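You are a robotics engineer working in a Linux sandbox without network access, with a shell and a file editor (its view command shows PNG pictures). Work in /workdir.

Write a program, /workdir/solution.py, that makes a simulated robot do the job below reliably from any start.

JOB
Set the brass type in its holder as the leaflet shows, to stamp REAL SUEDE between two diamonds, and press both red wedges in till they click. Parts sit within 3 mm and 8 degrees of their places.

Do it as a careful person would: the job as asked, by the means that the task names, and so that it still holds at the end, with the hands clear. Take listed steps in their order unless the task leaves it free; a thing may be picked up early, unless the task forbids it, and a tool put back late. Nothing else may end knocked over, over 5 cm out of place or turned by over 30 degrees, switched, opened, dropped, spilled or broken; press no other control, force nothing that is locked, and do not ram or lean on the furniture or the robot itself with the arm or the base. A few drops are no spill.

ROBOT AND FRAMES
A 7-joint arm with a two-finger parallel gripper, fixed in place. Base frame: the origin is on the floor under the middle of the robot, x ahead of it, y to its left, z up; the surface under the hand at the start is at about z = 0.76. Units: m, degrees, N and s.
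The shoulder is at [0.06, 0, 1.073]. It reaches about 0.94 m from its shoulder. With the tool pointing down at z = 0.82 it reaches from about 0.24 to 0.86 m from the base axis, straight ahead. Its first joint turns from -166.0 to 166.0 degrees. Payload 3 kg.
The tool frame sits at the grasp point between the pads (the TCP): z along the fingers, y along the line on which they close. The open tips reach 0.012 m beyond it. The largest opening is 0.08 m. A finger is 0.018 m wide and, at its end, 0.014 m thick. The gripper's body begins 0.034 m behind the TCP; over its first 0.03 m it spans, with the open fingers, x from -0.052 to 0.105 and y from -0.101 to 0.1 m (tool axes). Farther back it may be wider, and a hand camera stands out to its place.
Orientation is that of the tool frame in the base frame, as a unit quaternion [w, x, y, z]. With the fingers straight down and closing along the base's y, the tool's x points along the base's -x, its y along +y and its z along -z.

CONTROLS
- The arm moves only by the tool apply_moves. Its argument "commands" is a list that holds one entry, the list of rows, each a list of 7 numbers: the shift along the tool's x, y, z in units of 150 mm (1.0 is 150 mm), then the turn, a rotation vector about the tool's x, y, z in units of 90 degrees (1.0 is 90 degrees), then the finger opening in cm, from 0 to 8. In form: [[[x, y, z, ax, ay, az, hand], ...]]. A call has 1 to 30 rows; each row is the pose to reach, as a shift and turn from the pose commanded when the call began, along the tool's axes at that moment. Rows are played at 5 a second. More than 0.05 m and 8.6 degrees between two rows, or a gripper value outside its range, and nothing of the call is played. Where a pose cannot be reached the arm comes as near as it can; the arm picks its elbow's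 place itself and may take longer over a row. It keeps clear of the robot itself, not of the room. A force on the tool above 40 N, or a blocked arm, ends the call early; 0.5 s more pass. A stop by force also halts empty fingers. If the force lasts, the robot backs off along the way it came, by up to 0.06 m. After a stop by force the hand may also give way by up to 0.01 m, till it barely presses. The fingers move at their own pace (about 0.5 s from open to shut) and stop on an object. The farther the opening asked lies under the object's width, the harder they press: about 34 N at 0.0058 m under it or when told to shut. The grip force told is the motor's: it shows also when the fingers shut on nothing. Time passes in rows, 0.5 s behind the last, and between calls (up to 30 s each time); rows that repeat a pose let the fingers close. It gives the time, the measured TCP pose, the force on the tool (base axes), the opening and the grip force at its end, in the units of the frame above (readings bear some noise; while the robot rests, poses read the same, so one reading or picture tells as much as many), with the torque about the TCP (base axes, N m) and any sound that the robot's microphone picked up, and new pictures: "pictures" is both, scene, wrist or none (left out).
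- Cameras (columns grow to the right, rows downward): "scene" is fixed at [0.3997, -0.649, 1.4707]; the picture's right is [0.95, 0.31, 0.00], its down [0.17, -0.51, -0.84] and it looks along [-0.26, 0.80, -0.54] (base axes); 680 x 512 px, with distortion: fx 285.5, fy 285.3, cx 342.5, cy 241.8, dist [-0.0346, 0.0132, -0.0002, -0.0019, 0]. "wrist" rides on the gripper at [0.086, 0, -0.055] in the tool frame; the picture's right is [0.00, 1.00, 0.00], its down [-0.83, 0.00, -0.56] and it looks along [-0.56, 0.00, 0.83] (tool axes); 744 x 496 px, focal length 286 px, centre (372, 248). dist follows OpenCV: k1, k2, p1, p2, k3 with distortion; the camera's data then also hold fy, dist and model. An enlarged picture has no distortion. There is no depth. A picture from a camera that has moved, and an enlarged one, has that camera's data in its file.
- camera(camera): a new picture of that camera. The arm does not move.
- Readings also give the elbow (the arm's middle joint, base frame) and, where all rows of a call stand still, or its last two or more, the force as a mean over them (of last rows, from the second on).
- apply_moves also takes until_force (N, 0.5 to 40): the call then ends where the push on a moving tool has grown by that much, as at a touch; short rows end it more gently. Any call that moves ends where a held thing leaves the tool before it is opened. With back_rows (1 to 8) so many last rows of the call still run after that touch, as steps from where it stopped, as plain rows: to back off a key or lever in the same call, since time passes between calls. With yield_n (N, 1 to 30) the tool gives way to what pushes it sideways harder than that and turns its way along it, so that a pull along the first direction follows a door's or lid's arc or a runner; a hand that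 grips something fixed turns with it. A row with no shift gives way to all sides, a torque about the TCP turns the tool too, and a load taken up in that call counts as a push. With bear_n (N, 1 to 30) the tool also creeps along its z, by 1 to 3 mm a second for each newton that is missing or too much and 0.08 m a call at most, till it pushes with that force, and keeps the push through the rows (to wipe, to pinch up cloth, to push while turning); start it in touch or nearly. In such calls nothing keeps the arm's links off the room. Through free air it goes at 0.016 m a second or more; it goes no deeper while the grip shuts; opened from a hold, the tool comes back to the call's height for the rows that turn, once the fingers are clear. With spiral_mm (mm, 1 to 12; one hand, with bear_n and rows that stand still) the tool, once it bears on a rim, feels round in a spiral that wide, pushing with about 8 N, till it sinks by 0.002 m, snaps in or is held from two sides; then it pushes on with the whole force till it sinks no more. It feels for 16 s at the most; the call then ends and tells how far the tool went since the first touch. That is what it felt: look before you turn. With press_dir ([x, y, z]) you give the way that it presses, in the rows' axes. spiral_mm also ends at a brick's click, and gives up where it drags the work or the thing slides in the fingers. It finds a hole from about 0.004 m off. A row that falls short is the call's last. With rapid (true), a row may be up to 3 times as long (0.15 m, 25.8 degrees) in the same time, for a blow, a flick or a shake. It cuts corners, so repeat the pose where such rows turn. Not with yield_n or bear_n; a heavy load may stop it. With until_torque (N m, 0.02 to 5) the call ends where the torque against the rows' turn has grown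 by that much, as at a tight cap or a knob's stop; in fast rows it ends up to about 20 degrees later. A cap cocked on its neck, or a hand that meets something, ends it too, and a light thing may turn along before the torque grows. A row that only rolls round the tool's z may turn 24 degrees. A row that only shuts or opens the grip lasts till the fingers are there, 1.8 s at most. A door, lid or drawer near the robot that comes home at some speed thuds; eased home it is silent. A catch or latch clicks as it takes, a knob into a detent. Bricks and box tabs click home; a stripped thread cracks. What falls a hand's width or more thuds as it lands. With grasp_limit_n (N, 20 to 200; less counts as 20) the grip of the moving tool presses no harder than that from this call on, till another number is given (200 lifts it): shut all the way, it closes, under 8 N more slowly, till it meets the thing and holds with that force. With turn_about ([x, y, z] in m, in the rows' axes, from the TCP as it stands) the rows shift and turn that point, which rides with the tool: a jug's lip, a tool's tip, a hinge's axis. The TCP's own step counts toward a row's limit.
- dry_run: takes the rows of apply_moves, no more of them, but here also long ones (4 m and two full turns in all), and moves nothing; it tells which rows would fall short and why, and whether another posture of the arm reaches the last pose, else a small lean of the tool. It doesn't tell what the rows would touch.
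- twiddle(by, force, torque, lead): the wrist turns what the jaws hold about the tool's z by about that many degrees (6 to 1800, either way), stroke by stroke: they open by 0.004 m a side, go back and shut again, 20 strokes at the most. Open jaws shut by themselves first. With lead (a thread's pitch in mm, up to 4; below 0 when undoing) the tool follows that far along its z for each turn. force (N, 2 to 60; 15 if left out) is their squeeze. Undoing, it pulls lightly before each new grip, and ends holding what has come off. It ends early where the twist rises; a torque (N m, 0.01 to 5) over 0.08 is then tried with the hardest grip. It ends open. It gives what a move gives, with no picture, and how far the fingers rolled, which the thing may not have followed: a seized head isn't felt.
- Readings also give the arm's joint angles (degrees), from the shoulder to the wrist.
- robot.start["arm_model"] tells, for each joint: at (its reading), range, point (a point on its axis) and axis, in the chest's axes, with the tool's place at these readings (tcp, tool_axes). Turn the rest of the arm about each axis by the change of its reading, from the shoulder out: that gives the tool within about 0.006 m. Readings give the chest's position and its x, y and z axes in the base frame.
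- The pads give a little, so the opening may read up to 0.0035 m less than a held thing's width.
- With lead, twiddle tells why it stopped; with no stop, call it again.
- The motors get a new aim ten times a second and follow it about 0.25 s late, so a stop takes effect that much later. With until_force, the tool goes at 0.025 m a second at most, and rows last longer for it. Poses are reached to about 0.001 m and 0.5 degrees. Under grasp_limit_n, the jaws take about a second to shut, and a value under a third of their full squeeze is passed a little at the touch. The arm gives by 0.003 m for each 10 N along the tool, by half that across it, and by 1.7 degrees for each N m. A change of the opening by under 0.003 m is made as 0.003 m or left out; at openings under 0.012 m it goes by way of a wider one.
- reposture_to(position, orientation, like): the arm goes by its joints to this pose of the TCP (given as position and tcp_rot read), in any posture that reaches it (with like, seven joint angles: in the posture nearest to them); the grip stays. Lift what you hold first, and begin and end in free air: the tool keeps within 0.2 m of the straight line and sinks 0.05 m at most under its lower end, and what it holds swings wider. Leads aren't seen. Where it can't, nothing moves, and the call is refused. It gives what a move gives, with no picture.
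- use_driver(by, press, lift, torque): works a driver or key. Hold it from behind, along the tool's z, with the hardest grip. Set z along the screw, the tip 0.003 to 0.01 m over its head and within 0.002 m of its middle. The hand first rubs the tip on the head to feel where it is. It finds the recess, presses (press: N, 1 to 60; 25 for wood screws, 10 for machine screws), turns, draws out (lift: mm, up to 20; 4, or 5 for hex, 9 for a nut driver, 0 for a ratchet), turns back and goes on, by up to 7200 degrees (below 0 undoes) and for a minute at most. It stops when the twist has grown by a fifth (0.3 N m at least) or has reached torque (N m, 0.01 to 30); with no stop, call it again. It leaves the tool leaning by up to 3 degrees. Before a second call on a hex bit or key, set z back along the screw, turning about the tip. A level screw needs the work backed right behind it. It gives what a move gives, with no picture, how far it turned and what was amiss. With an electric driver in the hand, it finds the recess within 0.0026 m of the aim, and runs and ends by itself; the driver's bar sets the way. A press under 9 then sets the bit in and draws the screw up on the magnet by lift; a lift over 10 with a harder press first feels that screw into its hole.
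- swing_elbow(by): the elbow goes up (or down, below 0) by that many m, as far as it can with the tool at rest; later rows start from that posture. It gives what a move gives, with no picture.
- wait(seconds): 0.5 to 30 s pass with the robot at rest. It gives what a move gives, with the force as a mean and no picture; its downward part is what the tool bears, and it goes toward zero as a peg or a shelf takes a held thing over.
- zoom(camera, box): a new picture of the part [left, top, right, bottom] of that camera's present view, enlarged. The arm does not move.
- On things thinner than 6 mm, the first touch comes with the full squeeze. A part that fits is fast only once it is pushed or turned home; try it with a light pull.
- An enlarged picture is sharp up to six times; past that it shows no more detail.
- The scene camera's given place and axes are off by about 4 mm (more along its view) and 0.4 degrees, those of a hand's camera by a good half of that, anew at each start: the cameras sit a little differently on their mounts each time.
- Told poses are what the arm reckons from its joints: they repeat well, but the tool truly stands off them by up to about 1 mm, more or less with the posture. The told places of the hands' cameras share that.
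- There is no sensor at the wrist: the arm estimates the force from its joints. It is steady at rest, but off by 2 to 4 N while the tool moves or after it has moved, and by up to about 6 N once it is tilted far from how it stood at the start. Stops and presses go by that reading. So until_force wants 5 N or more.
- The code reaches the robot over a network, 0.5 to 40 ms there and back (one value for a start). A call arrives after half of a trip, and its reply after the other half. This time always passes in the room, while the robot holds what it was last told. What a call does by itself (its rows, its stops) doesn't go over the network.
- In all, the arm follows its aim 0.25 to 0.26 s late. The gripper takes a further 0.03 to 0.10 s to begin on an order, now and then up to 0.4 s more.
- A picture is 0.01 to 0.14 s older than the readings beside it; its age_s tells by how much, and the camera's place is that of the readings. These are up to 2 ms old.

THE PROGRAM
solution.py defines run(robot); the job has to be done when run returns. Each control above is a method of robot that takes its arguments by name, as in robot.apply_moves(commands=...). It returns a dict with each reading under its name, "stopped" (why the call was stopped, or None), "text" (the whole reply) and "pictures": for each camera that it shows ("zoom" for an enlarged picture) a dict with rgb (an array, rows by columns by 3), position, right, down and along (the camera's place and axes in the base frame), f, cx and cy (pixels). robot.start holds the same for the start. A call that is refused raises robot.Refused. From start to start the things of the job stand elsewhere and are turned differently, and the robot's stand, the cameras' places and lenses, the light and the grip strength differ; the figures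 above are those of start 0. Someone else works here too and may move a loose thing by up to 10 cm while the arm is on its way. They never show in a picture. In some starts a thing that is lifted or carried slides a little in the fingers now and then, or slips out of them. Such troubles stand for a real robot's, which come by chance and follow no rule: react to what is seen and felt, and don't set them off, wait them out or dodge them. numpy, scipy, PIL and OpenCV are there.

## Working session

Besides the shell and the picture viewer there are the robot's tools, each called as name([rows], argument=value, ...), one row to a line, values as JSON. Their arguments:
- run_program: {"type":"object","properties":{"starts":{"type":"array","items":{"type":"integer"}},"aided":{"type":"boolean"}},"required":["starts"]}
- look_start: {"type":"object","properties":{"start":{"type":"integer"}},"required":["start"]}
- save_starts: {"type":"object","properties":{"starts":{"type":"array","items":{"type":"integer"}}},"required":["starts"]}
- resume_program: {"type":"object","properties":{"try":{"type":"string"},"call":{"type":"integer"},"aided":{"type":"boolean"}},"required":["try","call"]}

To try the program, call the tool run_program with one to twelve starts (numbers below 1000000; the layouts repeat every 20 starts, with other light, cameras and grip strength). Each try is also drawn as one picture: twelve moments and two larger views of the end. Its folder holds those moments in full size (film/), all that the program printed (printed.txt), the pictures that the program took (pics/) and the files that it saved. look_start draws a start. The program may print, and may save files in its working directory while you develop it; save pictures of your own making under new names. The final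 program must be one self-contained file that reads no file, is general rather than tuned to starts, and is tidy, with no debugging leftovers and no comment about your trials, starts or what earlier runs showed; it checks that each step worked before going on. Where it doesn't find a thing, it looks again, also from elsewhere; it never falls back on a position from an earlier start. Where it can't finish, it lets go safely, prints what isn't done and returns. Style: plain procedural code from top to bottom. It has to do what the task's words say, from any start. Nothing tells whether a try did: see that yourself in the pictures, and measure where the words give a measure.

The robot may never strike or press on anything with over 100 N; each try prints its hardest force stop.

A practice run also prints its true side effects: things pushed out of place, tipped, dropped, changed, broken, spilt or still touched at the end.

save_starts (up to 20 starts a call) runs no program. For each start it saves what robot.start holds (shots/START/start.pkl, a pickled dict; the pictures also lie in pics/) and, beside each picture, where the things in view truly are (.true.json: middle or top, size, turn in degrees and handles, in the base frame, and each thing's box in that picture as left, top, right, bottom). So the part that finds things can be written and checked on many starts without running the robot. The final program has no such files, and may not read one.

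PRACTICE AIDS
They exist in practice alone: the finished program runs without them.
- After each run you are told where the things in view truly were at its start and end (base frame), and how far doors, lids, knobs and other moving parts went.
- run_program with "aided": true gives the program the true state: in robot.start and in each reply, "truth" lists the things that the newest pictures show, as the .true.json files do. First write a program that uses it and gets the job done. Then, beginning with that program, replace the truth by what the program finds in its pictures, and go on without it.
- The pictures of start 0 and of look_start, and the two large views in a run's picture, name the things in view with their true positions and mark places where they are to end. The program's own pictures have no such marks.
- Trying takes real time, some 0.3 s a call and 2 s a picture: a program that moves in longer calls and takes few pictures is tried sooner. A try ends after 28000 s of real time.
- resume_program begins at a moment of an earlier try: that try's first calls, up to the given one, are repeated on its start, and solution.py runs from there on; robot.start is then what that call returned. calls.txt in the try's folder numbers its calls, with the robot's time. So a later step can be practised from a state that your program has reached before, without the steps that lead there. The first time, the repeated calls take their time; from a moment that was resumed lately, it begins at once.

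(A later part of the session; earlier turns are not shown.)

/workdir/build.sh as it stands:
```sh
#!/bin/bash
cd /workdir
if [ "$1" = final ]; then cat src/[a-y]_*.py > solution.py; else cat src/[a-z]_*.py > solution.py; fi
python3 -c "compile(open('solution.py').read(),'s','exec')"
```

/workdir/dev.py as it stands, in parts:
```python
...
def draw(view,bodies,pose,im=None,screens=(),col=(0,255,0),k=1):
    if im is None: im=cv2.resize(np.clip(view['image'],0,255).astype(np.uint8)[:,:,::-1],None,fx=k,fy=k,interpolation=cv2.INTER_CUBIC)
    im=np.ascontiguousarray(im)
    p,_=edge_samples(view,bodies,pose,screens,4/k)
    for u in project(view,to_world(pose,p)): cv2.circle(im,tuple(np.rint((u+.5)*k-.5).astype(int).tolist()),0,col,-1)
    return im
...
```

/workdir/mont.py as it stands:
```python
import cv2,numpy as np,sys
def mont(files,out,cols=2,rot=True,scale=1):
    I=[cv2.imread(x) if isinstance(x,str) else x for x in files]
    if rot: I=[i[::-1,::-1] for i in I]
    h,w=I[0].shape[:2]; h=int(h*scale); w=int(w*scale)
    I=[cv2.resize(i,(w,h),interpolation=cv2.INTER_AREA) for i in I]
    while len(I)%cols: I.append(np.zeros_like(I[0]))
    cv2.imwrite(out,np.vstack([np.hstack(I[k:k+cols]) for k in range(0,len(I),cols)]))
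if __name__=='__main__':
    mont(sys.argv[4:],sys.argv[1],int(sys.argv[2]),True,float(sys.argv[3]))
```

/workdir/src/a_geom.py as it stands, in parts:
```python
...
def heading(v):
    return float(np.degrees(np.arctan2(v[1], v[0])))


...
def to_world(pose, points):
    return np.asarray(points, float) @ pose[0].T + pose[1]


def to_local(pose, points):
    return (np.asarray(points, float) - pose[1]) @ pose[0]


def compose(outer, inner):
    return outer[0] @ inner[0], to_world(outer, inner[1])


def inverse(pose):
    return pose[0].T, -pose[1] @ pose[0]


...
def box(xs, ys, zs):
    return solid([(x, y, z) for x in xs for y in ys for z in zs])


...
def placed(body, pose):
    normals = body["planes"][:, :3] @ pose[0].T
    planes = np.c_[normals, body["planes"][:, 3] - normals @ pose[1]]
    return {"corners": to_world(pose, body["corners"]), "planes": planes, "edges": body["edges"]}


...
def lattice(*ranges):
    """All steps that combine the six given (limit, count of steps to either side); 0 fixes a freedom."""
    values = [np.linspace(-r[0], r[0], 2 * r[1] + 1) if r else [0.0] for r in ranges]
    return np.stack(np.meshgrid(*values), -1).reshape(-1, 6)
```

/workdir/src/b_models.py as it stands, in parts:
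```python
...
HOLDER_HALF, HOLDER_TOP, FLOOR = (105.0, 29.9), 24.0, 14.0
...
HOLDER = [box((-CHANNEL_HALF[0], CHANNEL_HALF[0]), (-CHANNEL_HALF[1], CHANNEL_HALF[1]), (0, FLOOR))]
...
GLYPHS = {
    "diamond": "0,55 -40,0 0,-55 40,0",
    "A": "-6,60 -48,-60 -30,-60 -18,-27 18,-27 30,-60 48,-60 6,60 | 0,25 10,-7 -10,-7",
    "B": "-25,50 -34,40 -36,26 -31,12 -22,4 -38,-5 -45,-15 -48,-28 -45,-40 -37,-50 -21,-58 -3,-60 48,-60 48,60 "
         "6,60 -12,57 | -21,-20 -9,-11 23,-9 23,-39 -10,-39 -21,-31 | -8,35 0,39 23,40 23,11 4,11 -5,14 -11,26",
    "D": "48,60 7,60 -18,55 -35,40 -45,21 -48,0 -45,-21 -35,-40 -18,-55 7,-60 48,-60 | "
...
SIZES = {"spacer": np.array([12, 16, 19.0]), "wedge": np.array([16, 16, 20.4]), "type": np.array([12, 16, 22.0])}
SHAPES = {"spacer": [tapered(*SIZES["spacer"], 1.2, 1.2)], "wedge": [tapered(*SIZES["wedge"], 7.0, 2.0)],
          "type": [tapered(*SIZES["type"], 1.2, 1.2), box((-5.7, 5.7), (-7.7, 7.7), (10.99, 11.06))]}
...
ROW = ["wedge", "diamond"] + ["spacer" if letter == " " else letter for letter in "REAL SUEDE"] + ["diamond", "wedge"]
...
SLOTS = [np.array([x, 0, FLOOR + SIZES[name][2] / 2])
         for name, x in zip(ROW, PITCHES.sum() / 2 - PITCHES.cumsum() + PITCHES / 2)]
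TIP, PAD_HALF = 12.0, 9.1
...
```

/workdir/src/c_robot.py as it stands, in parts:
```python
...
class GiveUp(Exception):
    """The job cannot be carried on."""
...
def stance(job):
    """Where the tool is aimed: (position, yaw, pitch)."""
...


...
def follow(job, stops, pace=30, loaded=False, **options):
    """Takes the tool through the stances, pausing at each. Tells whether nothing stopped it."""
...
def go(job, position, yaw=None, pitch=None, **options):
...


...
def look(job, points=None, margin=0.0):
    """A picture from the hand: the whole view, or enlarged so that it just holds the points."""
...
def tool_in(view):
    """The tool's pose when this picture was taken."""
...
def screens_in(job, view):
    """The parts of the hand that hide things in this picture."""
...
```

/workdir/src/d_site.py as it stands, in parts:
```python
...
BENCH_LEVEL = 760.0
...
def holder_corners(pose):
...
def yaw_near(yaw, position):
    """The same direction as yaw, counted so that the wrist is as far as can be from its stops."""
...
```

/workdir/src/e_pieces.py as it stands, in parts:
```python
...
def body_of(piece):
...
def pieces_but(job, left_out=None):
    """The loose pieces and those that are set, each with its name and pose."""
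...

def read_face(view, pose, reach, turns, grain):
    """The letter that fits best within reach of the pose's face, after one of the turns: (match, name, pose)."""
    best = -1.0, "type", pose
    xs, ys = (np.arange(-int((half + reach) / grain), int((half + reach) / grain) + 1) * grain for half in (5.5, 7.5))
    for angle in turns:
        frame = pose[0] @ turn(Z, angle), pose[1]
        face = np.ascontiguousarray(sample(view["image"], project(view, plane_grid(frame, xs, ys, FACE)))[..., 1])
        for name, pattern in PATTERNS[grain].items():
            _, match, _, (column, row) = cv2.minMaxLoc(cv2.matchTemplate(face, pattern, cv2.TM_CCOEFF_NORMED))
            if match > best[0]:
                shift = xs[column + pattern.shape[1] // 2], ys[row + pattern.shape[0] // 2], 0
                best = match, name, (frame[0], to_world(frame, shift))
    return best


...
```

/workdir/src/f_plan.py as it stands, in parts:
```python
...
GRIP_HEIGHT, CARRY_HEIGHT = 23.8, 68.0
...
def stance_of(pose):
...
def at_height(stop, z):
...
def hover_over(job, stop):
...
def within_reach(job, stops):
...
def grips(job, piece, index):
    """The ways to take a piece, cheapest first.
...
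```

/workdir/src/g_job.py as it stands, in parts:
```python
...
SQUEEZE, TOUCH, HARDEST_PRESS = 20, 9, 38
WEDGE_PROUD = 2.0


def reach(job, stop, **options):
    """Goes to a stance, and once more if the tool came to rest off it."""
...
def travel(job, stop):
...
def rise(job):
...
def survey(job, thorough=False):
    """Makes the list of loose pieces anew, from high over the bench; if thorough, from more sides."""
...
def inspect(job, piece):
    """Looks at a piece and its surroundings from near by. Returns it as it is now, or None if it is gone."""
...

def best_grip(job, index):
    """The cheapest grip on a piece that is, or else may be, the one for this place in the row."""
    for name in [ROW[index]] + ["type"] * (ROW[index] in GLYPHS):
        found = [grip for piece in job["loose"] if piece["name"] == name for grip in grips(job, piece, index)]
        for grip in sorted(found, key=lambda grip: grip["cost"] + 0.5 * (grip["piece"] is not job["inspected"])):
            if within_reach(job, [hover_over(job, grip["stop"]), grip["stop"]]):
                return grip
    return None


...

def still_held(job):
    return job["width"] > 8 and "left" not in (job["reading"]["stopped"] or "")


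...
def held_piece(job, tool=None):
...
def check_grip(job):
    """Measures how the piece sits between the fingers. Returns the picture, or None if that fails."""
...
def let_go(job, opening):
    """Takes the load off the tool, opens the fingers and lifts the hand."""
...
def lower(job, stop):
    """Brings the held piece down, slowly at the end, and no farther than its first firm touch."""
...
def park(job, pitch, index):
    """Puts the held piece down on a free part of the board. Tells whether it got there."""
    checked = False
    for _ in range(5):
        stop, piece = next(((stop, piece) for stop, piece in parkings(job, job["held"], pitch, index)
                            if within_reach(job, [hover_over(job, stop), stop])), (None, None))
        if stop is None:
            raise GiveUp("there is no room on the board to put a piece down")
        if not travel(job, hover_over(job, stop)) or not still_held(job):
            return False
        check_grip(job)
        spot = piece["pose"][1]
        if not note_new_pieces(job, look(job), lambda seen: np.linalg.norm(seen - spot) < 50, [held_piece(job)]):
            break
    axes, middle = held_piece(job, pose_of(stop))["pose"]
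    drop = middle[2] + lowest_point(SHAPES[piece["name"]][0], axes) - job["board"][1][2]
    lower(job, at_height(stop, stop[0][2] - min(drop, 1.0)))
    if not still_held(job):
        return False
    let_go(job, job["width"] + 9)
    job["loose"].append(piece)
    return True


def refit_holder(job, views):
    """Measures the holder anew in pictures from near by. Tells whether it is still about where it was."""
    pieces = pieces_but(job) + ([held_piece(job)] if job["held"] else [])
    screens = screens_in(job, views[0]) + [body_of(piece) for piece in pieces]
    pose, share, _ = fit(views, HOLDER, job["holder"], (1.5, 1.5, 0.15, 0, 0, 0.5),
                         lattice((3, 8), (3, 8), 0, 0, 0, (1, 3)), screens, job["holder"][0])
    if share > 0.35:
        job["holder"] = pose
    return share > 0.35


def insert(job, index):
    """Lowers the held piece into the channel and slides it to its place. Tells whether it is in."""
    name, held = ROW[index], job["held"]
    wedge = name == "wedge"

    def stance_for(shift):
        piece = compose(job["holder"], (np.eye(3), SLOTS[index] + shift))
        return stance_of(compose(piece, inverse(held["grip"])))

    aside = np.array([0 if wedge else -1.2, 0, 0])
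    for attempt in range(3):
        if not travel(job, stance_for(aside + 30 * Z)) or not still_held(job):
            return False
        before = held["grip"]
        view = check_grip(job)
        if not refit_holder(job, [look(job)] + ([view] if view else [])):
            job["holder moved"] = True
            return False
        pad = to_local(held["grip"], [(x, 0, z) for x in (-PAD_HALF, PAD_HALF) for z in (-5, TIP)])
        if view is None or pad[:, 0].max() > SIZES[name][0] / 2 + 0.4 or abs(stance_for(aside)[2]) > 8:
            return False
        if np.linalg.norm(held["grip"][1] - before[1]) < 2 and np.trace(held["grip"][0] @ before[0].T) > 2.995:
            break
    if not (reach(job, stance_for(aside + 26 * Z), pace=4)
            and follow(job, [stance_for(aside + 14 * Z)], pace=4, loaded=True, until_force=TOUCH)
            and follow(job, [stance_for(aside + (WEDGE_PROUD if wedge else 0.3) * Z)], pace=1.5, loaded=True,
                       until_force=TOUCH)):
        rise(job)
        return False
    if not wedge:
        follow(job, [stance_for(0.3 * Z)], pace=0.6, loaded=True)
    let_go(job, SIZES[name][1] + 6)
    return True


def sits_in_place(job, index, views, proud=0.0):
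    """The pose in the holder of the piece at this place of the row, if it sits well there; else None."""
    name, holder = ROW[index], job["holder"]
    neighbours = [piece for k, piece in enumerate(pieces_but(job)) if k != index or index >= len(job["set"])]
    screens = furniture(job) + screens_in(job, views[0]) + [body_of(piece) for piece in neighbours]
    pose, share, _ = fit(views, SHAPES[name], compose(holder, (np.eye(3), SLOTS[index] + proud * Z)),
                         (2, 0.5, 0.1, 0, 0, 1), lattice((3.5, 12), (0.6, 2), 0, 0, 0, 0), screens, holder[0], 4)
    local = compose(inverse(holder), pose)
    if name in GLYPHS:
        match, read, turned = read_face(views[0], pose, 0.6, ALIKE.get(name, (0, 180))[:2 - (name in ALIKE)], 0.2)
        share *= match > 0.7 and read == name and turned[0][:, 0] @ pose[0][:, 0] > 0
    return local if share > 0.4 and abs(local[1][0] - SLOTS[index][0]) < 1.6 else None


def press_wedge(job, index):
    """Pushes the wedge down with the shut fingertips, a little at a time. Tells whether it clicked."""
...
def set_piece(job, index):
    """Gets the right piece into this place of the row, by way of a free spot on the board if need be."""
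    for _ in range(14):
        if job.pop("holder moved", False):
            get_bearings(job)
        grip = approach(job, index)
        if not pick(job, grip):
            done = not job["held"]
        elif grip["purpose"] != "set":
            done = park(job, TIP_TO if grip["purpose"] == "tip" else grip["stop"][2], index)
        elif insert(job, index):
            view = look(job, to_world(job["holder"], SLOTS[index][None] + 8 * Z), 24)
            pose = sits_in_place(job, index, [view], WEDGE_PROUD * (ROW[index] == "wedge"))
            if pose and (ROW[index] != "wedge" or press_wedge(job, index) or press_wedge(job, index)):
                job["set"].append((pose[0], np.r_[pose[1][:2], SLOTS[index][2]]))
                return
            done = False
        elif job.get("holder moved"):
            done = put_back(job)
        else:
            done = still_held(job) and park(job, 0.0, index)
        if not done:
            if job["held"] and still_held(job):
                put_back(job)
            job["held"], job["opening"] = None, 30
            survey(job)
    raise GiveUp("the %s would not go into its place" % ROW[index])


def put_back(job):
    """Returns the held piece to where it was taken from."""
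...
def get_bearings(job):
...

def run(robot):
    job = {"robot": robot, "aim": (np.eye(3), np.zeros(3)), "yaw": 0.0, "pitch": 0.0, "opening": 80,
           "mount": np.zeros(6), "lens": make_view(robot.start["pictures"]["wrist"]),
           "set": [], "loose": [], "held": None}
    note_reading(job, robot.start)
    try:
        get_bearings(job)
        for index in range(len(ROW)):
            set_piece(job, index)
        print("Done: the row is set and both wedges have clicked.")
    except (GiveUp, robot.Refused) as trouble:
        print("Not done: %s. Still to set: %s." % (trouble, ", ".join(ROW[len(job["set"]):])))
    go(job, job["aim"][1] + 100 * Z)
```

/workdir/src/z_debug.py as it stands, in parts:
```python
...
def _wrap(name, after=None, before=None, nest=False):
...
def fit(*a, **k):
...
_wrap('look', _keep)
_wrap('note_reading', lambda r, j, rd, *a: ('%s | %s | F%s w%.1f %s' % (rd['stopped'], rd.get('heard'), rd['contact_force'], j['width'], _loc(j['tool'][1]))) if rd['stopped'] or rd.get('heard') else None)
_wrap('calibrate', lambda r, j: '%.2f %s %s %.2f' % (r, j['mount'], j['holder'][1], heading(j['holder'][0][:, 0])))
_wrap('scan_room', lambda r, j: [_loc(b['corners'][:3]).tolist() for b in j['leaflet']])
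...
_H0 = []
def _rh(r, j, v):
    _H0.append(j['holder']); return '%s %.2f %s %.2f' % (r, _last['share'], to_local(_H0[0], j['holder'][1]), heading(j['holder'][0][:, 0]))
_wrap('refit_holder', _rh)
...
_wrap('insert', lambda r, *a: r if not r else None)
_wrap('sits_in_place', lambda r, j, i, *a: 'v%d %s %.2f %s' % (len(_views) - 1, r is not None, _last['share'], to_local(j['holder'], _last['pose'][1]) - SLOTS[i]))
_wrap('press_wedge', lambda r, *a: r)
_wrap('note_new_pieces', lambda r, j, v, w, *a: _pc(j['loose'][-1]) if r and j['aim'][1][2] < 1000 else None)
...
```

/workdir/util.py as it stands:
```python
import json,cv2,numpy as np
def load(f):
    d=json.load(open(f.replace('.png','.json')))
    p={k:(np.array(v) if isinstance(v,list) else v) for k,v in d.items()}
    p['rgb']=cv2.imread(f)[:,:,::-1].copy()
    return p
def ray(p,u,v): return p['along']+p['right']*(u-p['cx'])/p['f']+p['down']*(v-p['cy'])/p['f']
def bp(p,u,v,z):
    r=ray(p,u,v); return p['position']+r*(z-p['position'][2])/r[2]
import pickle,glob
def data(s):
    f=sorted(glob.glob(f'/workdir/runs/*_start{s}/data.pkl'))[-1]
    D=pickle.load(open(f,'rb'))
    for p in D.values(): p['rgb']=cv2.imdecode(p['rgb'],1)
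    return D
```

```bash
cd /workdir && ls runs | tail -5; ls runs/015_start13; cat runs/015_start13/log.txt | cut -c1-220
```

```text
011_start34
012_start13
013_start16
014_start0
015_start13
calls.txt
film
film.png
log.txt
pics
printed.txt
solution.py
views.pkl
  23.6  calibrate -> 0.24 [-0.09  1.18  0.51  0.56 -0.16  0.01] [361.12 475.82 769.12] -45.13 
  42.4  scan_room -> [[[374.3, -153.1, -9.0], [353.4, 5.3, 256.0], [348.7, 41.2, -9.0]]] 
  51.7  survey -> v36 n=18 wedge[285.  -36.5  10.2] y90 1.26; spacer[285.2  27.8   9.5] y174 1.34; diamond[156.6  29.6  11. ] y0 1.69; P[156.5 -35.9  11. ] y-0 1.76; E[199.4  29.9  11. ] y-0 1.78; S[199.4 -35.8  11. ] y-
  51.7  set_piece ==== 0 wedge
  56.3    inspect -> v36 wedge[-154.6  -35.    10.2] y90 1.24 
  65.0    pick -> True set [-154.6  -37.    23.8] y45 p0 cost 1.1 open 26 w15.4 
  68.6    check_grip -> v38 True 0.83 [-1.17 -0.02 12.5 ] pitch -0.3 
  68.6    refit_holder -> True 0.76 [0. 0. 0.] -45.02 
  73.6    let_go [80.2  0.4 38.1] y-45 p-0 F[0.1, -0.2, 4.5]
  76.5    sits_in_place -> v40 True 0.79 [0.   0.2  1.46] 
  85.2    note_reading -> None | snap | F[-5.0, -5.2, 15.8] w0.0 [84.5  0.6 47. ] 
  87.7    press_wedge -> True 
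  87.7  set_piece ==== 1 diamond
  89.0    inspect -> v41 diamond[155.1  30.7  11. ] y-0 1.82 
  97.3    pick -> True set [159.1  30.7  23.8] y-45 p-0 cost 1.1 open 26 w15.4 
 103.1    check_grip -> v43 True 0.71 [ 4.01  0.01 11.86] pitch -0.1 
 103.1    refit_holder -> True 0.71 [ 0.78 -0.4   0.02] -44.88 
 109.2    let_go [63.1  0.7 37.1] y135 p-0 F[-0.6, 0.7, 0.5]
 112.3    sits_in_place -> v45 True 0.85 [-0.06  0.57 -0.06] 
 112.3  set_piece ==== 2 R
 114.1    inspect -> v46 R[ 198.6 -101.2   11. ] y-0 1.74 
 123.1    pick -> True set [ 194.6 -101.2   23.8] y135 p0 cost 1.1 open 26 w15.4 
 125.5    check_grip -> v48 True 0.63 [ 2.72 -0.05 13.44] pitch -0.2 
 125.5    refit_holder -> True 0.73 [ 0.83 -0.06 -0.25] -45.08 
 125.5    insert -> False 
 128.8    check_grip -> v50 True 0.64 [ 2.64 -0.05 13.5 ] pitch -0.2 
 132.8    let_go [-61.4 -86.4  24.8] y135 p-0 F[0.4, -0.6, 0.5]
 136.3    park -> True R[-59.5 -86.9  11.1] y-0 0.00 
 137.1    inspect -> v52 R[-58.9 -86.7  11. ] y-0 1.70 
 145.4    pick -> True set [-62.9 -86.7  23.8] y135 p-0 cost 1.1 open 26 w15.4 
 147.9    check_grip -> v54 True 0.68 [ 4.57 -0.01 13.19] pitch -0.7 
 147.9    refit_holder -> True 0.71 [ 0.69 -0.06 -0.27] -45.07 
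 154.2    let_go [50.6  0.8 39.1] y135 p-1 F[-0.1, -0.3, 0.6]
 157.1    sits_in_place -> v56 True 0.78 [-0.1   0.15 -0.16] 
 157.1  set_piece ==== 3 E
 159.9    inspect -> v57 E[-197.7 -101.5   11. ] y0 1.72 
 169.0    pick -> True set [-201.7 -101.5   23.8] y135 p-0 cost 1.1 open 26 w15.4 
 173.1    check_grip -> v59 True 0.66 [ 3.85 -0.02 12.66] pitch -0.4 
 173.1    refit_holder -> True 0.75 [ 0.71 -0.19 -0.08] -45.07 
 179.4    let_go [38.6  0.2 38.4] y135 p-1 F[-1.0, 0.1, 0.3]
 182.5    sits_in_place -> v61 True 0.80 [-0.73  0.13  0.08] 
 182.5  set_piece ==== 4 A
 185.2    inspect -> v62 A[-284.   -35.6   11. ] y0 1.78 
 193.7    pick -> True set [-288.   -35.6   23.8] y135 p-0 cost 1.1 open 26 w15.4 
 197.8    check_grip -> v64 True 0.72 [ 4.66 -0.03 13.78] pitch 0.2 
 197.8    refit_holder -> True 0.73 [ 0.8  -0.11  0.36] -45.05 
 204.1    let_go [25.   0.3 39. ] y135 p0 F[0.3, 0.1, 0.7]
 206.8    sits_in_place -> v66 True 0.79 [-0.91  0.06 -0.2 ] 
 206.8  set_piece ==== 5 L
 210.1    inspect -> v67 L[-155.3   30.3   11. ] y0 1.82 
 218.3    pick -> True move [-155.3   30.3   23.5] y45 p0 cost 7.3 open 22 w11.5 
 220.9    check_grip -> v69 True 0.71 [-0.28  0.04 13.35] pitch -0.4 
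 224.9    let_go [-59.7 -86.   24. ] y90 p-0 F[0.3, -1.2, 1.6]
 228.2    park -> True L[-59.5 -86.8  10.5] y45 0.00 
 231.3    inspect -> v71 L[-60.8 -86.1  11. ] y45 1.68 
 239.6    pick -> True set [-63.6 -89.   23.8] y0 p-0 cost 1.1 open 26 w15.4 
 241.5    check_grip -> v73 True 0.70 [-4.63 -0.08 13.46] pitch 0.4 
 241.5    refit_holder -> True 0.76 [-0.68 -0.26  0.19] -45.12 
 247.8    let_go [12.5  0.7 38.5] y-45 p1 F[-0.9, -0.3, -0.5]
 250.7    sits_in_place -> v75 True 0.79 [-1.26  0.12 -0.03] 
 250.7  set_piece ==== 6 spacer
 253.8    inspect -> v76 spacer[284.7  29.9   9.5] y175 1.34 
 256.6    inspect -> v78 spacer[286.   29.6   9.5] y175 1.33 
 259.3    inspect -> v80 spacer[285.7  30.3   9.5] y175 1.31 
 268.9    pick -> True move [284.7  30.4  22.4] y-50 p-15 cost 7.6 open 26 w15.4 
 274.4    check_grip -> v82 True 0.75 [ 4.12  0.02 12.47] pitch -15.4 
 278.4    let_go [-58.  -86.6  22.7] y0 p-15 F[0.0, -0.3, -0.1]
 281.6    park -> True spacer[-57.9 -86.7   9.2] y-134 0.00 
 282.9    inspect -> v84 spacer[-57.5 -87.2   9.5] y45 1.34 
 292.2    pick -> True set [-54.7 -84.4  23.8] y-0 p-0 cost 1.1 open 26 w15.4 
 296.6    check_grip -> v86 True 0.89 [ 4.26  0.05 14.4 ] pitch -0.4 
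 296.6    refit_holder -> True 0.76 [ 2.57 -0.31 -0.1 ] -45.23 
 299.2    note_reading -> stopped in row 4: the force on the tool changed by as much as was asked; the commanded pose now lies on the row's line, as far along as the tool got | None | F[-0.8, -0.7, 0.6] w15.4 [-0.4  0.9 
 299.9    insert -> False 
 302.1    check_grip -> v88 True 0.90 [ 4.47  0.08 14.2 ] pitch -1.5 
 306.0    let_go [-65.1 -86.3  24. ] y135 p-0 F[0.4, -0.2, 0.5]
 309.3    park -> True spacer[-61.  -86.8   9.5] y0 0.00 
 310.1    inspect -> v90 spacer[-60.6 -86.7   9.5] y-180 1.33 
 319.7    pick -> True set [-64.6 -86.7  23.8] y135 p-0 cost 1.1 open 26 w15.4 
 321.4    check_grip -> v92 True 0.88 [ 4.52  0.02 14.09] pitch -0.5 
 321.4    refit_holder -> True 0.78 [ 2.1  -0.16 -0.11] -45.06 
 323.9    note_reading -> stopped in row 3: the force on the tool changed by as much as was asked; the commanded pose now lies on the row's line, as far along as the tool got | None | F[0.3, 0.5, 1.8] w15.4 [ 0.4  1.  59
 324.7    insert -> False 
 327.6    check_grip -> v94 True 0.87 [ 4.93  0.12 13.57] pitch -3.2 
 331.5    let_go [-65.6 -86.   23.6] y135 p-0 F[0.2, 0.0, 0.0]
 334.8    park -> True spacer[-60.8 -86.7   9.5] y0 0.00 
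 335.7    inspect -> v96 spacer[-60.5 -86.4   9.5] y-180 1.34 
 345.3    pick -> True set [-64.5 -86.5  23.8] y135 p-0 cost 1.1 open 26 w15.4 
 347.0    check_grip -> v98 True 0.88 [ 4.93  0.03 14.07] pitch -0.7 
 347.0    refit_holder -> True 0.71 [2.81 0.33 0.06] -45.11 
 349.7    note_reading -> stopped in row 4: the force on the tool changed by as much as was asked; the commanded pose now lies on the row's line, as far along as the tool got | None | F[-0.9, 0.5, 0.2] w15.4 [-0.7  1.5 5
 350.4    insert -> False 
 352.9    check_grip -> v100 True 0.90 [ 5.18  0.1  13.78] pitch -2.0 
 356.8    let_go [-66.7 -86.5  24.2] y135 p-0 F[-0.2, 1.2, -0.7]
 360.1    park -> True spacer[-61.4 -87.3   9.3] y0 0.00 
 361.0    inspect -> v102 spacer[-61.3 -86.9   9.5] y180 1.31 
 370.6    pick -> True set [-65.3 -86.9  23.8] y135 p-0 cost 1.1 open 26 w15.4 
 372.7    check_grip -> v104 True 0.88 [ 4.01  0.02 14.98] pitch -0.7 
 372.7    refit_holder -> True 0.68 [ 2.5   0.36 -0.12] -45.14 
 375.4    note_reading -> stopped in row 4: the force on the tool changed by as much as was asked; the commanded pose now lies on the row's line, as far along as the tool got | None | F[-0.8, -1.3, 0.8] w15.4 [ 1.3  1.2 
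 376.1    insert -> False 
 378.3    check_grip -> v106 True 0.89 [ 4.28  0.09 14.67] pitch -1.9 
 382.0    let_go [-65.1 -86.6  25. ] y135 p-0 F[0.2, -0.3, -1.1]
 385.1    park -> True spacer[-61.  -87.3   9.5] y0 0.00 
 385.9    inspect -> v108 spacer[-60.9 -87.5   9.5] y180 1.34 
 395.2    pick -> True set [-64.9 -87.5  23.8] y135 p-0 cost 1.1 open 26 w15.4 
 397.0    check_grip -> v110 True 0.83 [ 3.62  0.02 14.94] pitch -0.1 
 397.0    refit_holder -> True 0.74 [ 1.79 -0.2   0.53] -45.08 
 403.0    let_go [ 2.3  0.2 39.2] y135 p-0 F[0.2, -0.6, -0.4]
 405.7    sits_in_place -> v112 True 0.86 [ 0.84  0.73 -0.11] 
 405.7  set_piece ==== 7 S
 408.4    inspect -> v113 S[197.9 -34.7  11. ] y0 1.73 
 416.7    pick -> True set [193.9 -34.7  23.8] y135 p-0 cost 1.0 open 26 w15.4 
 420.6    check_grip -> v115 True 0.69 [ 4.49 -0.07 12.8 ] pitch 0.2 
 420.6    refit_holder -> True 0.84 [1.92 0.1  0.  ] -45.09 
 426.6    let_go [-10.4   0.5  38.3] y134 p0 F[0.1, -0.5, -1.1]
 429.5    sits_in_place -> v117 True 0.78 [-0.34  0.16  0.23] 
 429.5  set_piece ==== 8 U
 432.2    inspect -> v118 U[-198.9  -35.7   11. ] y0 1.72 
 440.4    pick -> True set [-202.9  -35.7   23.8] y135 p-0 cost 1.1 open 26 w15.4 
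 443.0    check_grip -> v120 True 0.63 [ 3.79 -0.03 13.01] pitch -0.0 
 443.0    refit_holder -> True 0.81 [ 2.55 -0.2  -0.44] -45.15 
 449.1    let_go [-23.1   0.4  38.5] y136 p-0 F[-1.3, -0.9, 2.2]
 452.0    sits_in_place -> v122 True 0.78 [-0.39  0.82 -0.07] 
 452.0  set_piece ==== 9 E
 454.3    inspect -> v123 E[-243.   -35.1   11. ] y0 1.54 
 462.9    pick -> True set [-247.   -35.1   23.8] y135 p0 cost 1.1 open 26 w15.4 
 466.0    check_grip -> v125 True 0.66 [ 4.17 -0.01 12.65] pitch -0.5 
 466.0    refit_holder -> True 0.81 [ 2.55 -0.35 -0.03] -45.13 
 473.1    let_go [-36.2  -0.4  37.9] y135 p-1 F[1.9, 3.5, -0.1]
 476.1    sits_in_place -> v127 True 0.81 [-1.53 -0.33 -0.04] 
 476.1  set_piece ==== 10 D
 479.0    inspect -> v128 D[158.8 -84.2  11. ] y-153 1.68 
 487.3    pick -> True set [162.3 -82.4  23.8] y162 p-0 cost 1.1 open 26 w15.4 
 493.9    check_grip -> v130 True 0.69 [-4.73 -0.04 12.58] pitch 0.6 
 493.9    refit_holder -> True 0.71 [ 0.48 -0.27  0.11] -45.04 
 500.7    let_go [-47.5   0.5  37.8] y-45 p1 F[1.3, 0.1, -1.4]
 503.6    sits_in_place -> v132 True 0.86 [-0.77  0.41  0.43] 
 503.6  set_piece ==== 11 E
 506.5    inspect -> v133 E[198.1  31.2  11. ] y-0 1.79 
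 514.7    pick -> True set [194.1  31.2  23.8] y-45 p-0 cost 1.1 open 26 w15.4 
 519.0    check_grip -> v135 True 0.71 [-4.68 -0.03 14.69] pitch -0.1 
 519.0    refit_holder -> True 0.74 [ 0.71 -0.54  0.15] -45.08 
 525.2    let_go [-59.3   0.3  40.1] y-46 p-0 F[-0.2, -0.9, -0.8]
 527.9    sits_in_place -> v137 True 0.76 [-0.82  0.45  0.18] 
 527.9  set_piece ==== 12 diamond
 531.1    inspect -> v138 diamond[-198.1   30.8   11. ] y-0 1.79 
 540.2    pick -> True move [-198.1   30.8   23.5] y45 p0 cost 7.1 open 22 w11.5 
 545.1    check_grip -> v140 True 0.78 [ 0.24 -0.09 12.7 ] pitch -0.2 
 549.1    let_go [ 60.8 -85.6  23.8] y-0 p0 F[0.2, 0.2, -1.0]
 552.4    park -> True diamond[ 60.7 -86.2  10.7] y-45 0.00 
 555.4    inspect -> v142 diamond[ 61.9 -86.5  11. ] y135 1.73 
 563.7    pick -> True set [ 59.  -83.6  23.8] y90 p-0 cost 1.1 open 26 w15.4 
 566.3    check_grip -> v144 True 0.74 [ 3.83 -0.02 15.33] pitch 0.5 
 566.3    refit_holder -> True 0.70 [ 0.71 -0.41 -0.27] -44.96 
 573.3    let_go [-71.5  -0.2  40.9] y135 p1 F[1.8, 0.7, -1.3]
 576.2    sits_in_place -> v146 True 0.85 [-0.6  -0.14  0.18] 
 576.2  set_piece ==== 13 wedge
 576.2    within_reach -> no [286.2 -37.3  23.9] y-45 p-0 
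 576.2    within_reach -> no [286.2 -37.3  23.9] y-45 p-0 
 576.2    within_reach -> no [283.1 -37.3  24. ] y-45 p-15 
 576.2    within_reach -> no [284.2 -37.3  22. ] y-45 p0 
 576.2    within_reach -> no [282.3 -37.3  24.9] y-45 p-28 
 579.4    inspect -> v147 wedge[284.1 -35.1  10.2] y90 1.14 
 579.4    route -> [  0.5 -66.4  68. ] y135 p40 > [  0.5 -66.4  68. ] y-45 p-0 > [286.1 -35.1  68. ] y-45 p-0 
 590.4    inspect -> v149 wedge[283.4 -35.3  10.2] y90 1.33 
 599.9    pick -> True set [285.4 -35.3  23.8] y-45 p0 cost 2.4 open 26 w15.4 
 606.6    check_grip -> v151 True 0.83 [ 1.69 -0.07 12.26] pitch -0.9 
 606.6    refit_holder -> True 0.83 [ 1.21 -0.6   0.25] -45.11 
 611.5    let_go [-83.4   0.2  37.8] y135 p-1 F[-0.1, -1.7, -0.3]
 614.2    sits_in_place -> v153 True 0.95 [ 0.67 -0.04  1.85] 
 623.7    note_reading -> None | snap | F[-1.4, -6.0, 18.0] w0.0 [-84.1   0.2  46.6] 
 626.2    press_wedge -> True 
 627.5  end 14
```

```bash
cd /workdir && ls runs/015_start13/pics | head -8; ls runs/015_start13/pics | wc -l; cat >> dev.py <<'EOF'
def rload(run):
    import os
    d=sorted(glob.glob(f'/workdir/runs/{run}*'))[-1]
    V,dist=pickle.load(open(d+'/views.pkl','rb'))
    F=[f for f in sorted(glob.glob(d+'/pics/*.png')) if 'scene' not in f and not os.path.basename(f).startswith('000_')]
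    assert len(F)==len(V),(len(F),len(V))
    class L:
        def __len__(s): return len(V)
        def __getitem__(s,k):
            v=V[k]
            if v['image'] is None: v['image']=cv2.GaussianBlur(cv2.imread(F[k])[:,:,::-1].astype(np.float32),(0,0),0.8); v['file']=F[k]
            return v
    return L(),dist.astype(np.float32)
def jobof(v,dist=None):
    j=dict(v['state']); j['tool']=tool_in(v); j['distances']=dist; return j
EOF
cat > t16.py <<'EOF'
from dev import *
V,dist=rload('015')
ims=[]
for k in (86,87,88,112):
    v=V[k]; j=jobof(v); print(k,v['file'],v['f'])
    ims.append(draw(v,HOLDER,j['holder'],k=1))
mont(ims,'pics/m.png',2,False)
EOF
python3 t16.py
```

```text
000_scene.json
000_scene.png
000_wrist.json
000_wrist.png
003_wrist.json
003_wrist.png
006_zoom.json
006_zoom.png
312
86 /workdir/runs/015_start13/pics/305_zoom.png 1106.1
87 /workdir/runs/015_start13/pics/306_wrist.png 286.3
88 /workdir/runs/015_start13/pics/312_zoom.png 1103.3
112 /workdir/runs/015_start13/pics/415_zoom.png 1251.7
```

View /workdir/pics/m.png

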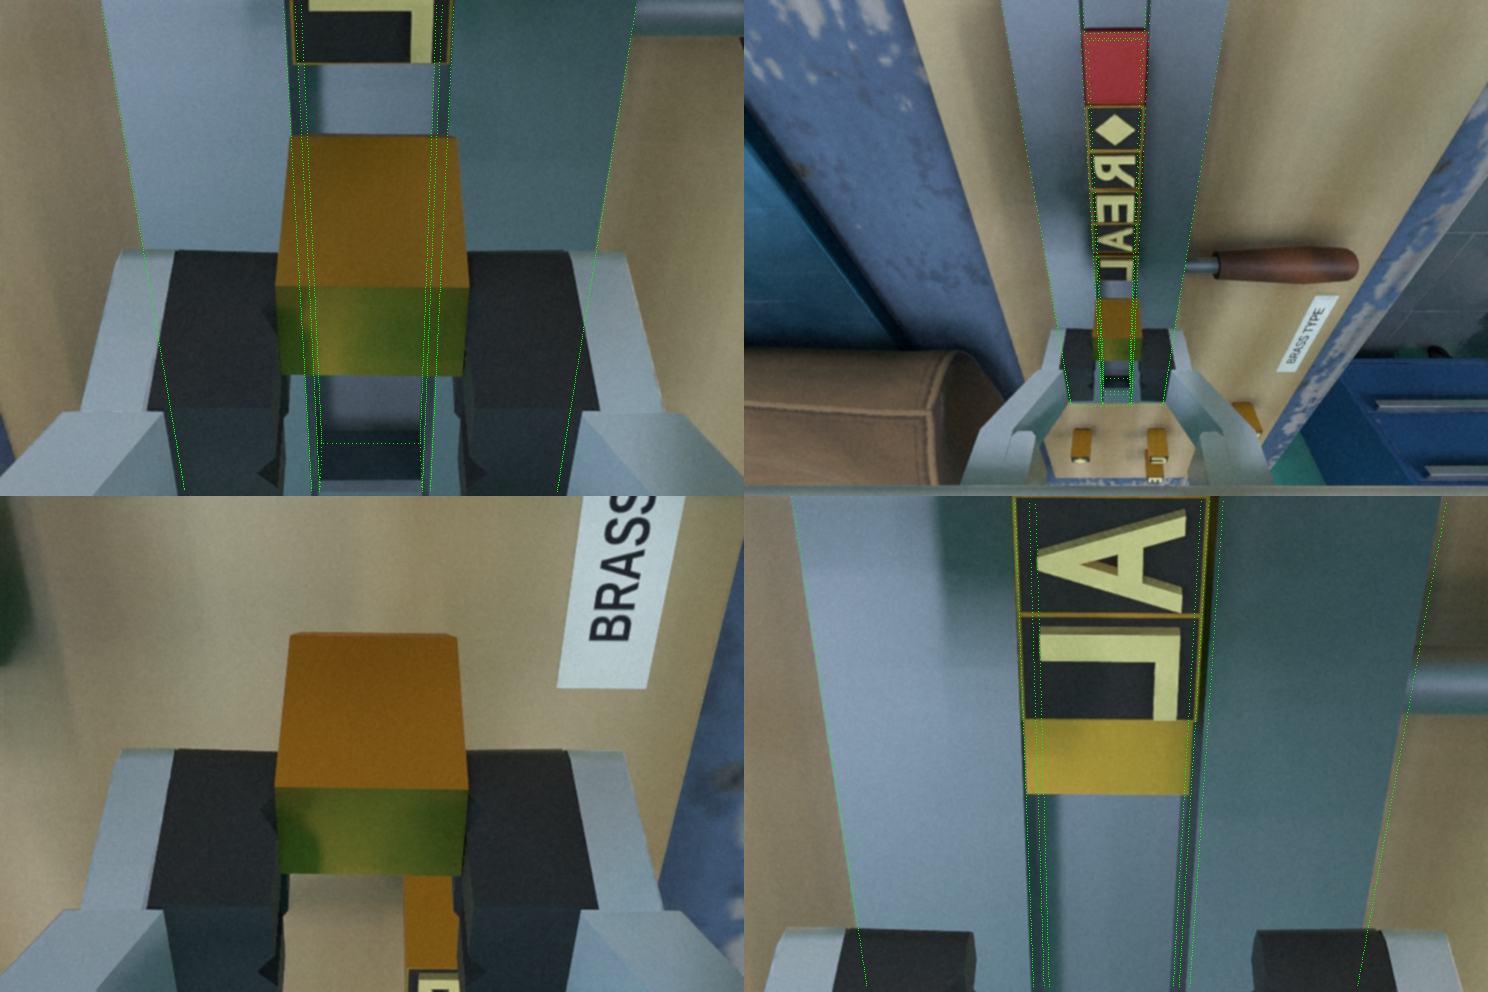

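```bash
cd /workdir && python3 - <<'EOF'
import re
p='src/g_job.py'; s=open(p).read()
def rep(a,b):
    global s
    assert s.count(a)==1,(a,s.count(a)); s=s.replace(a,b)
rep('''WEDGE_PROUD = 2.0
''','''WEDGE_PROUD = 2.0
FAR_SIDE = box((-600, -12), (-400, 400), (10, 12))
''')
a=s.index('def best_grip'); b=s.index('def still_held')
s=s[:a]+'''def on_holder(job, piece):
    return (np.abs(to_local(job["holder"], piece["pose"][1])[:2]) < HOLDER_HALF).all()


def ready_for(job, grip):
    """Whether the hand is over this grip and has seen the piece from there."""
    offset = np.r_[hover_over(job, grip["stop"])] - np.r_[stance(job)]
    return grip["piece"] is job["inspected"] and np.abs(offset).max() < 10


def best_grip(job, index):
    """The cheapest grip on what is in the way on the holder, else on what is or may be the next piece."""
    in_the_way = sorted((piece for piece in job["loose"] if on_holder(job, piece)),
                        key=lambda piece: to_local(job["holder"], piece["pose"][1])[0])
    groups = [[piece] for piece in in_the_way]
    for name in [ROW[index]] + ["type"] * (ROW[index] in GLYPHS):
        groups.append([piece for piece in job["loose"] if piece["name"] == name])
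    for group in groups:
        found = [grip for piece in group for grip in grips(job, piece, index)]
        for grip in sorted(found, key=lambda grip: grip["cost"] - 1.2 * ready_for(job, grip)):
            if within_reach(job, [hover_over(job, grip["stop"]), grip["stop"]]):
                return grip
    return None


def approach(job, index):
    """Brings the open hand over a piece, with a grip that rests on a look taken from there."""
    job["inspected"], searches = None, 0
    for _ in range(14):
        grip = best_grip(job, index)
        if grip is None:
            searches += 1
            if searches > 2:
                break
            survey(job, thorough=searches > 1)
            continue
        job["opening"] = grip["opening"]
        if ready_for(job, grip):
            return grip
        job["inspected"] = None
        if travel(job, hover_over(job, grip["stop"])):
            job["inspected"] = inspect(job, grip["piece"])
            if job["inspected"] is None:
                survey(job)
    raise GiveUp("no %s was found that the hand can take" % ROW[index])


'''+s[b:]
rep('''    checked = False
''','')
rep('''    screens = screens_in(job, views[0]) + [body_of(piece) for piece in pieces]
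''','''    screens = screens_in(job, views[0]) + [placed(FAR_SIDE, job["tool"])] + [body_of(piece) for piece in pieces]
''')
rep('"""Measures the holder anew in pictures from near by.','"""Measures the holder anew by its edges near the camera.')
a=s.index('def insert'); b=s.index('def sits_in_place')
s=s[:a]+'''def insert(job, index):
    """Lowers the held piece into the channel a little off its neighbour and slides it up. Tells whether it is in."""
    name, held = ROW[index], job["held"]
    gap, rest = (0.0, WEDGE_PROUD) if name == "wedge" else (2.0, 0.3)

    def stance_for(aside, above):
        piece = compose(job["holder"], (np.eye(3), SLOTS[index] - aside * X + above * Z))
        return stance_of(compose(piece, inverse(held["grip"])))

    for _ in range(4):
        if not travel(job, stance_for(gap, 30)) or not still_held(job):
            return False
        before = held["grip"]
        view = check_grip(job)
        if not refit_holder(job, [look(job)] + ([view] if view else [])):
            job["holder moved"] = True
            return False
        pad = to_local(held["grip"], [(x, 0, z) for x in (-PAD_HALF, PAD_HALF) for z in (-5, TIP)])
        overhang = max(pad[:, 0].max() - SIZES[name][0] / 2, 0)
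        if view is None or overhang > 1.2 or abs(stance_for(0, 0)[2]) > 8:
            return False
        if np.linalg.norm(held["grip"][1] - before[1]) > 3 or np.trace(held["grip"][0] @ before[0].T) < 2.995:
            continue
        if (reach(job, stance_for(gap, 26), pace=4)
                and follow(job, [stance_for(gap, 14)], pace=4, loaded=True, until_force=TOUCH)
                and follow(job, [stance_for(gap, rest)], pace=1.5, loaded=True, until_force=TOUCH)
                or still_held(job) and to_local(job["holder"], held_piece(job)["pose"][1])[2] < SLOTS[index][2] + 3):
            if gap:
                follow(job, [at_height(stance_for(0, rest), max(job["aim"][1][2], stance_for(0, rest)[0][2]))],
                       pace=0.6, loaded=True)
            let_go(job, SIZES[name][1] + 6)
            return True
        rise(job)
        gap *= 1.5
    return False


'''+s[b:]
rep('''def sits_in_place(job, index, views, proud=0.0):''','''def sits_in_place(job, index, view, proud=0.0, leeway=1.8):''')
rep('screens_in(job, views[0]) + [body_of(piece) for piece in neighbours]','screens_in(job, view) + [body_of(piece) for piece in neighbours]')
rep('fit(views, SHAPES[name], compose(holder','fit([view], SHAPES[name], compose(holder')
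rep('read_face(views[0], pose','read_face(view, pose')
rep('''    return local if share > 0.4 and abs(local[1][0] - SLOTS[index][0]) < 1.6 else None
''','''    if share < 0.4 or abs(local[1][0] - SLOTS[index][0]) > leeway:
        return None
    return local[0], np.r_[local[1][:2], SLOTS[index][2]]


def check_row(job):
    """Reads the row from above. Returns the first place whose piece does not sit well, or None."""
    holder = job["holder"]
    place = to_world(holder, [0, -35, 140])
    travel(job, (place, yaw_near(heading(holder[0][:, 1]), place), 0.0))
    view = look(job, holder_corners(holder), 5)
    pose, share, _ = fit([view], HOLDER, holder, (2, 2, 0.1, 0, 0, 0.5), lattice((3, 6), (3, 6), 0, 0, 0, (1, 2)),
                         screens_in(job, view) + [body_of(piece) for piece in pieces_but(job)], holder[0])
    if share < 0.35:
        get_bearings(job)
        return check_row(job)
    job["holder"] = pose
    for index in range(len(job["set"])):
        if index % 5 == 0:
            view = look(job, to_world(pose, np.array(SLOTS[index:index + 5]) + 10 * Z), 12)
        seat = sits_in_place(job, index, view, leeway=2.6)
        if seat is None:
            return index
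        job["set"][index] = seat
    return None
''')
rep('''            pose = sits_in_place(job, index, [view], WEDGE_PROUD * (ROW[index] == "wedge"))
            if pose and (ROW[index] != "wedge" or press_wedge(job, index) or press_wedge(job, index)):
                job["set"].append((pose[0], np.r_[pose[1][:2], SLOTS[index][2]]))
''','''            seat = sits_in_place(job, index, view, WEDGE_PROUD * (ROW[index] == "wedge"))
            if seat and (ROW[index] != "wedge" or press_wedge(job, index) or press_wedge(job, index)):
                job["set"].append(seat)
''')
a=s.index('    try:\n        get_bearings')
s=s[:a]+'''    try:
        get_bearings(job)
        for _ in range(3):
            while len(job["set"]) < len(ROW) - 1:
                set_piece(job, len(job["set"]))
            fault = check_row(job)
            if not fault:
                break
            del job["set"][fault:]
            survey(job)
        else:
            raise GiveUp("the row would not stay in place")
        set_piece(job, len(ROW) - 1)
        fault = check_row(job)
        if fault is None:
            print("Done: the row is set and both wedges have clicked.")
        else:
            print("Not done: piece %d from the right (%s) does not sit well." % (fault + 1, ROW[fault]))
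    except (GiveUp, robot.Refused) as trouble:
        print("Not done: %s. Still to set: %s." % (trouble, ", ".join(ROW[len(job["set"]):])))
        withdraw(job)
'''
rep('''def run(robot):''','''def withdraw(job):
    """Sets down whatever is in the hand, right under it if there is no way back, and lifts the hand clear."""
    if job["held"] and still_held(job):
        try:
            put_back(job)
        except GiveUp:
            lower(job, at_height(stance(job), BENCH_LEVEL + GRIP_HEIGHT))
            let_go(job, job["width"] + 6)
    go(job, at_height(stance(job), max(job["aim"][1][2], BENCH_LEVEL + 100))[0])


def run(robot):''')
open(p,'w').write(s)
p='src/z_debug.py'; s=open(p).read()
rep("_wrap('press_wedge'","_wrap('check_row', lambda r, j: '%s %s' % (r, np.array([p[1][0] - s[0] for p, s in zip(j['set'], SLOTS)]).round(1)))\n_wrap('press_wedge'")
rep("_wrap('sits_in_place', lambda r, j, i, *a: 'v%d %s %.2f %s' % (len(_views) - 1, r is not None, _last['share'], to_local(j['holder'], _last['pose'][1]) - SLOTS[i]))",
    "_wrap('sits_in_place', lambda r, j, i, *a, **k: None if k and r else 'v%d %s %.2f %s' % (len(_views) - 1, r is not None, _last['share'], to_local(j['holder'], _last['pose'][1]) - SLOTS[i]))")
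rep("_H0.append(j['holder']); return","return")
rep("_wrap('calibrate', lambda r, j: '","_wrap('calibrate', lambda r, j: _H0.append(j['holder']) or '")
rep("(rd['stopped'], rd.get('heard')","(rd['stopped'] and rd['stopped'].replace('the force on the tool changed by as much as was asked','TOUCH').split(';')[0], rd.get('heard')")
open(p,'w').write(s)
EOF
./build.sh dev
```

```text
(no output)
```

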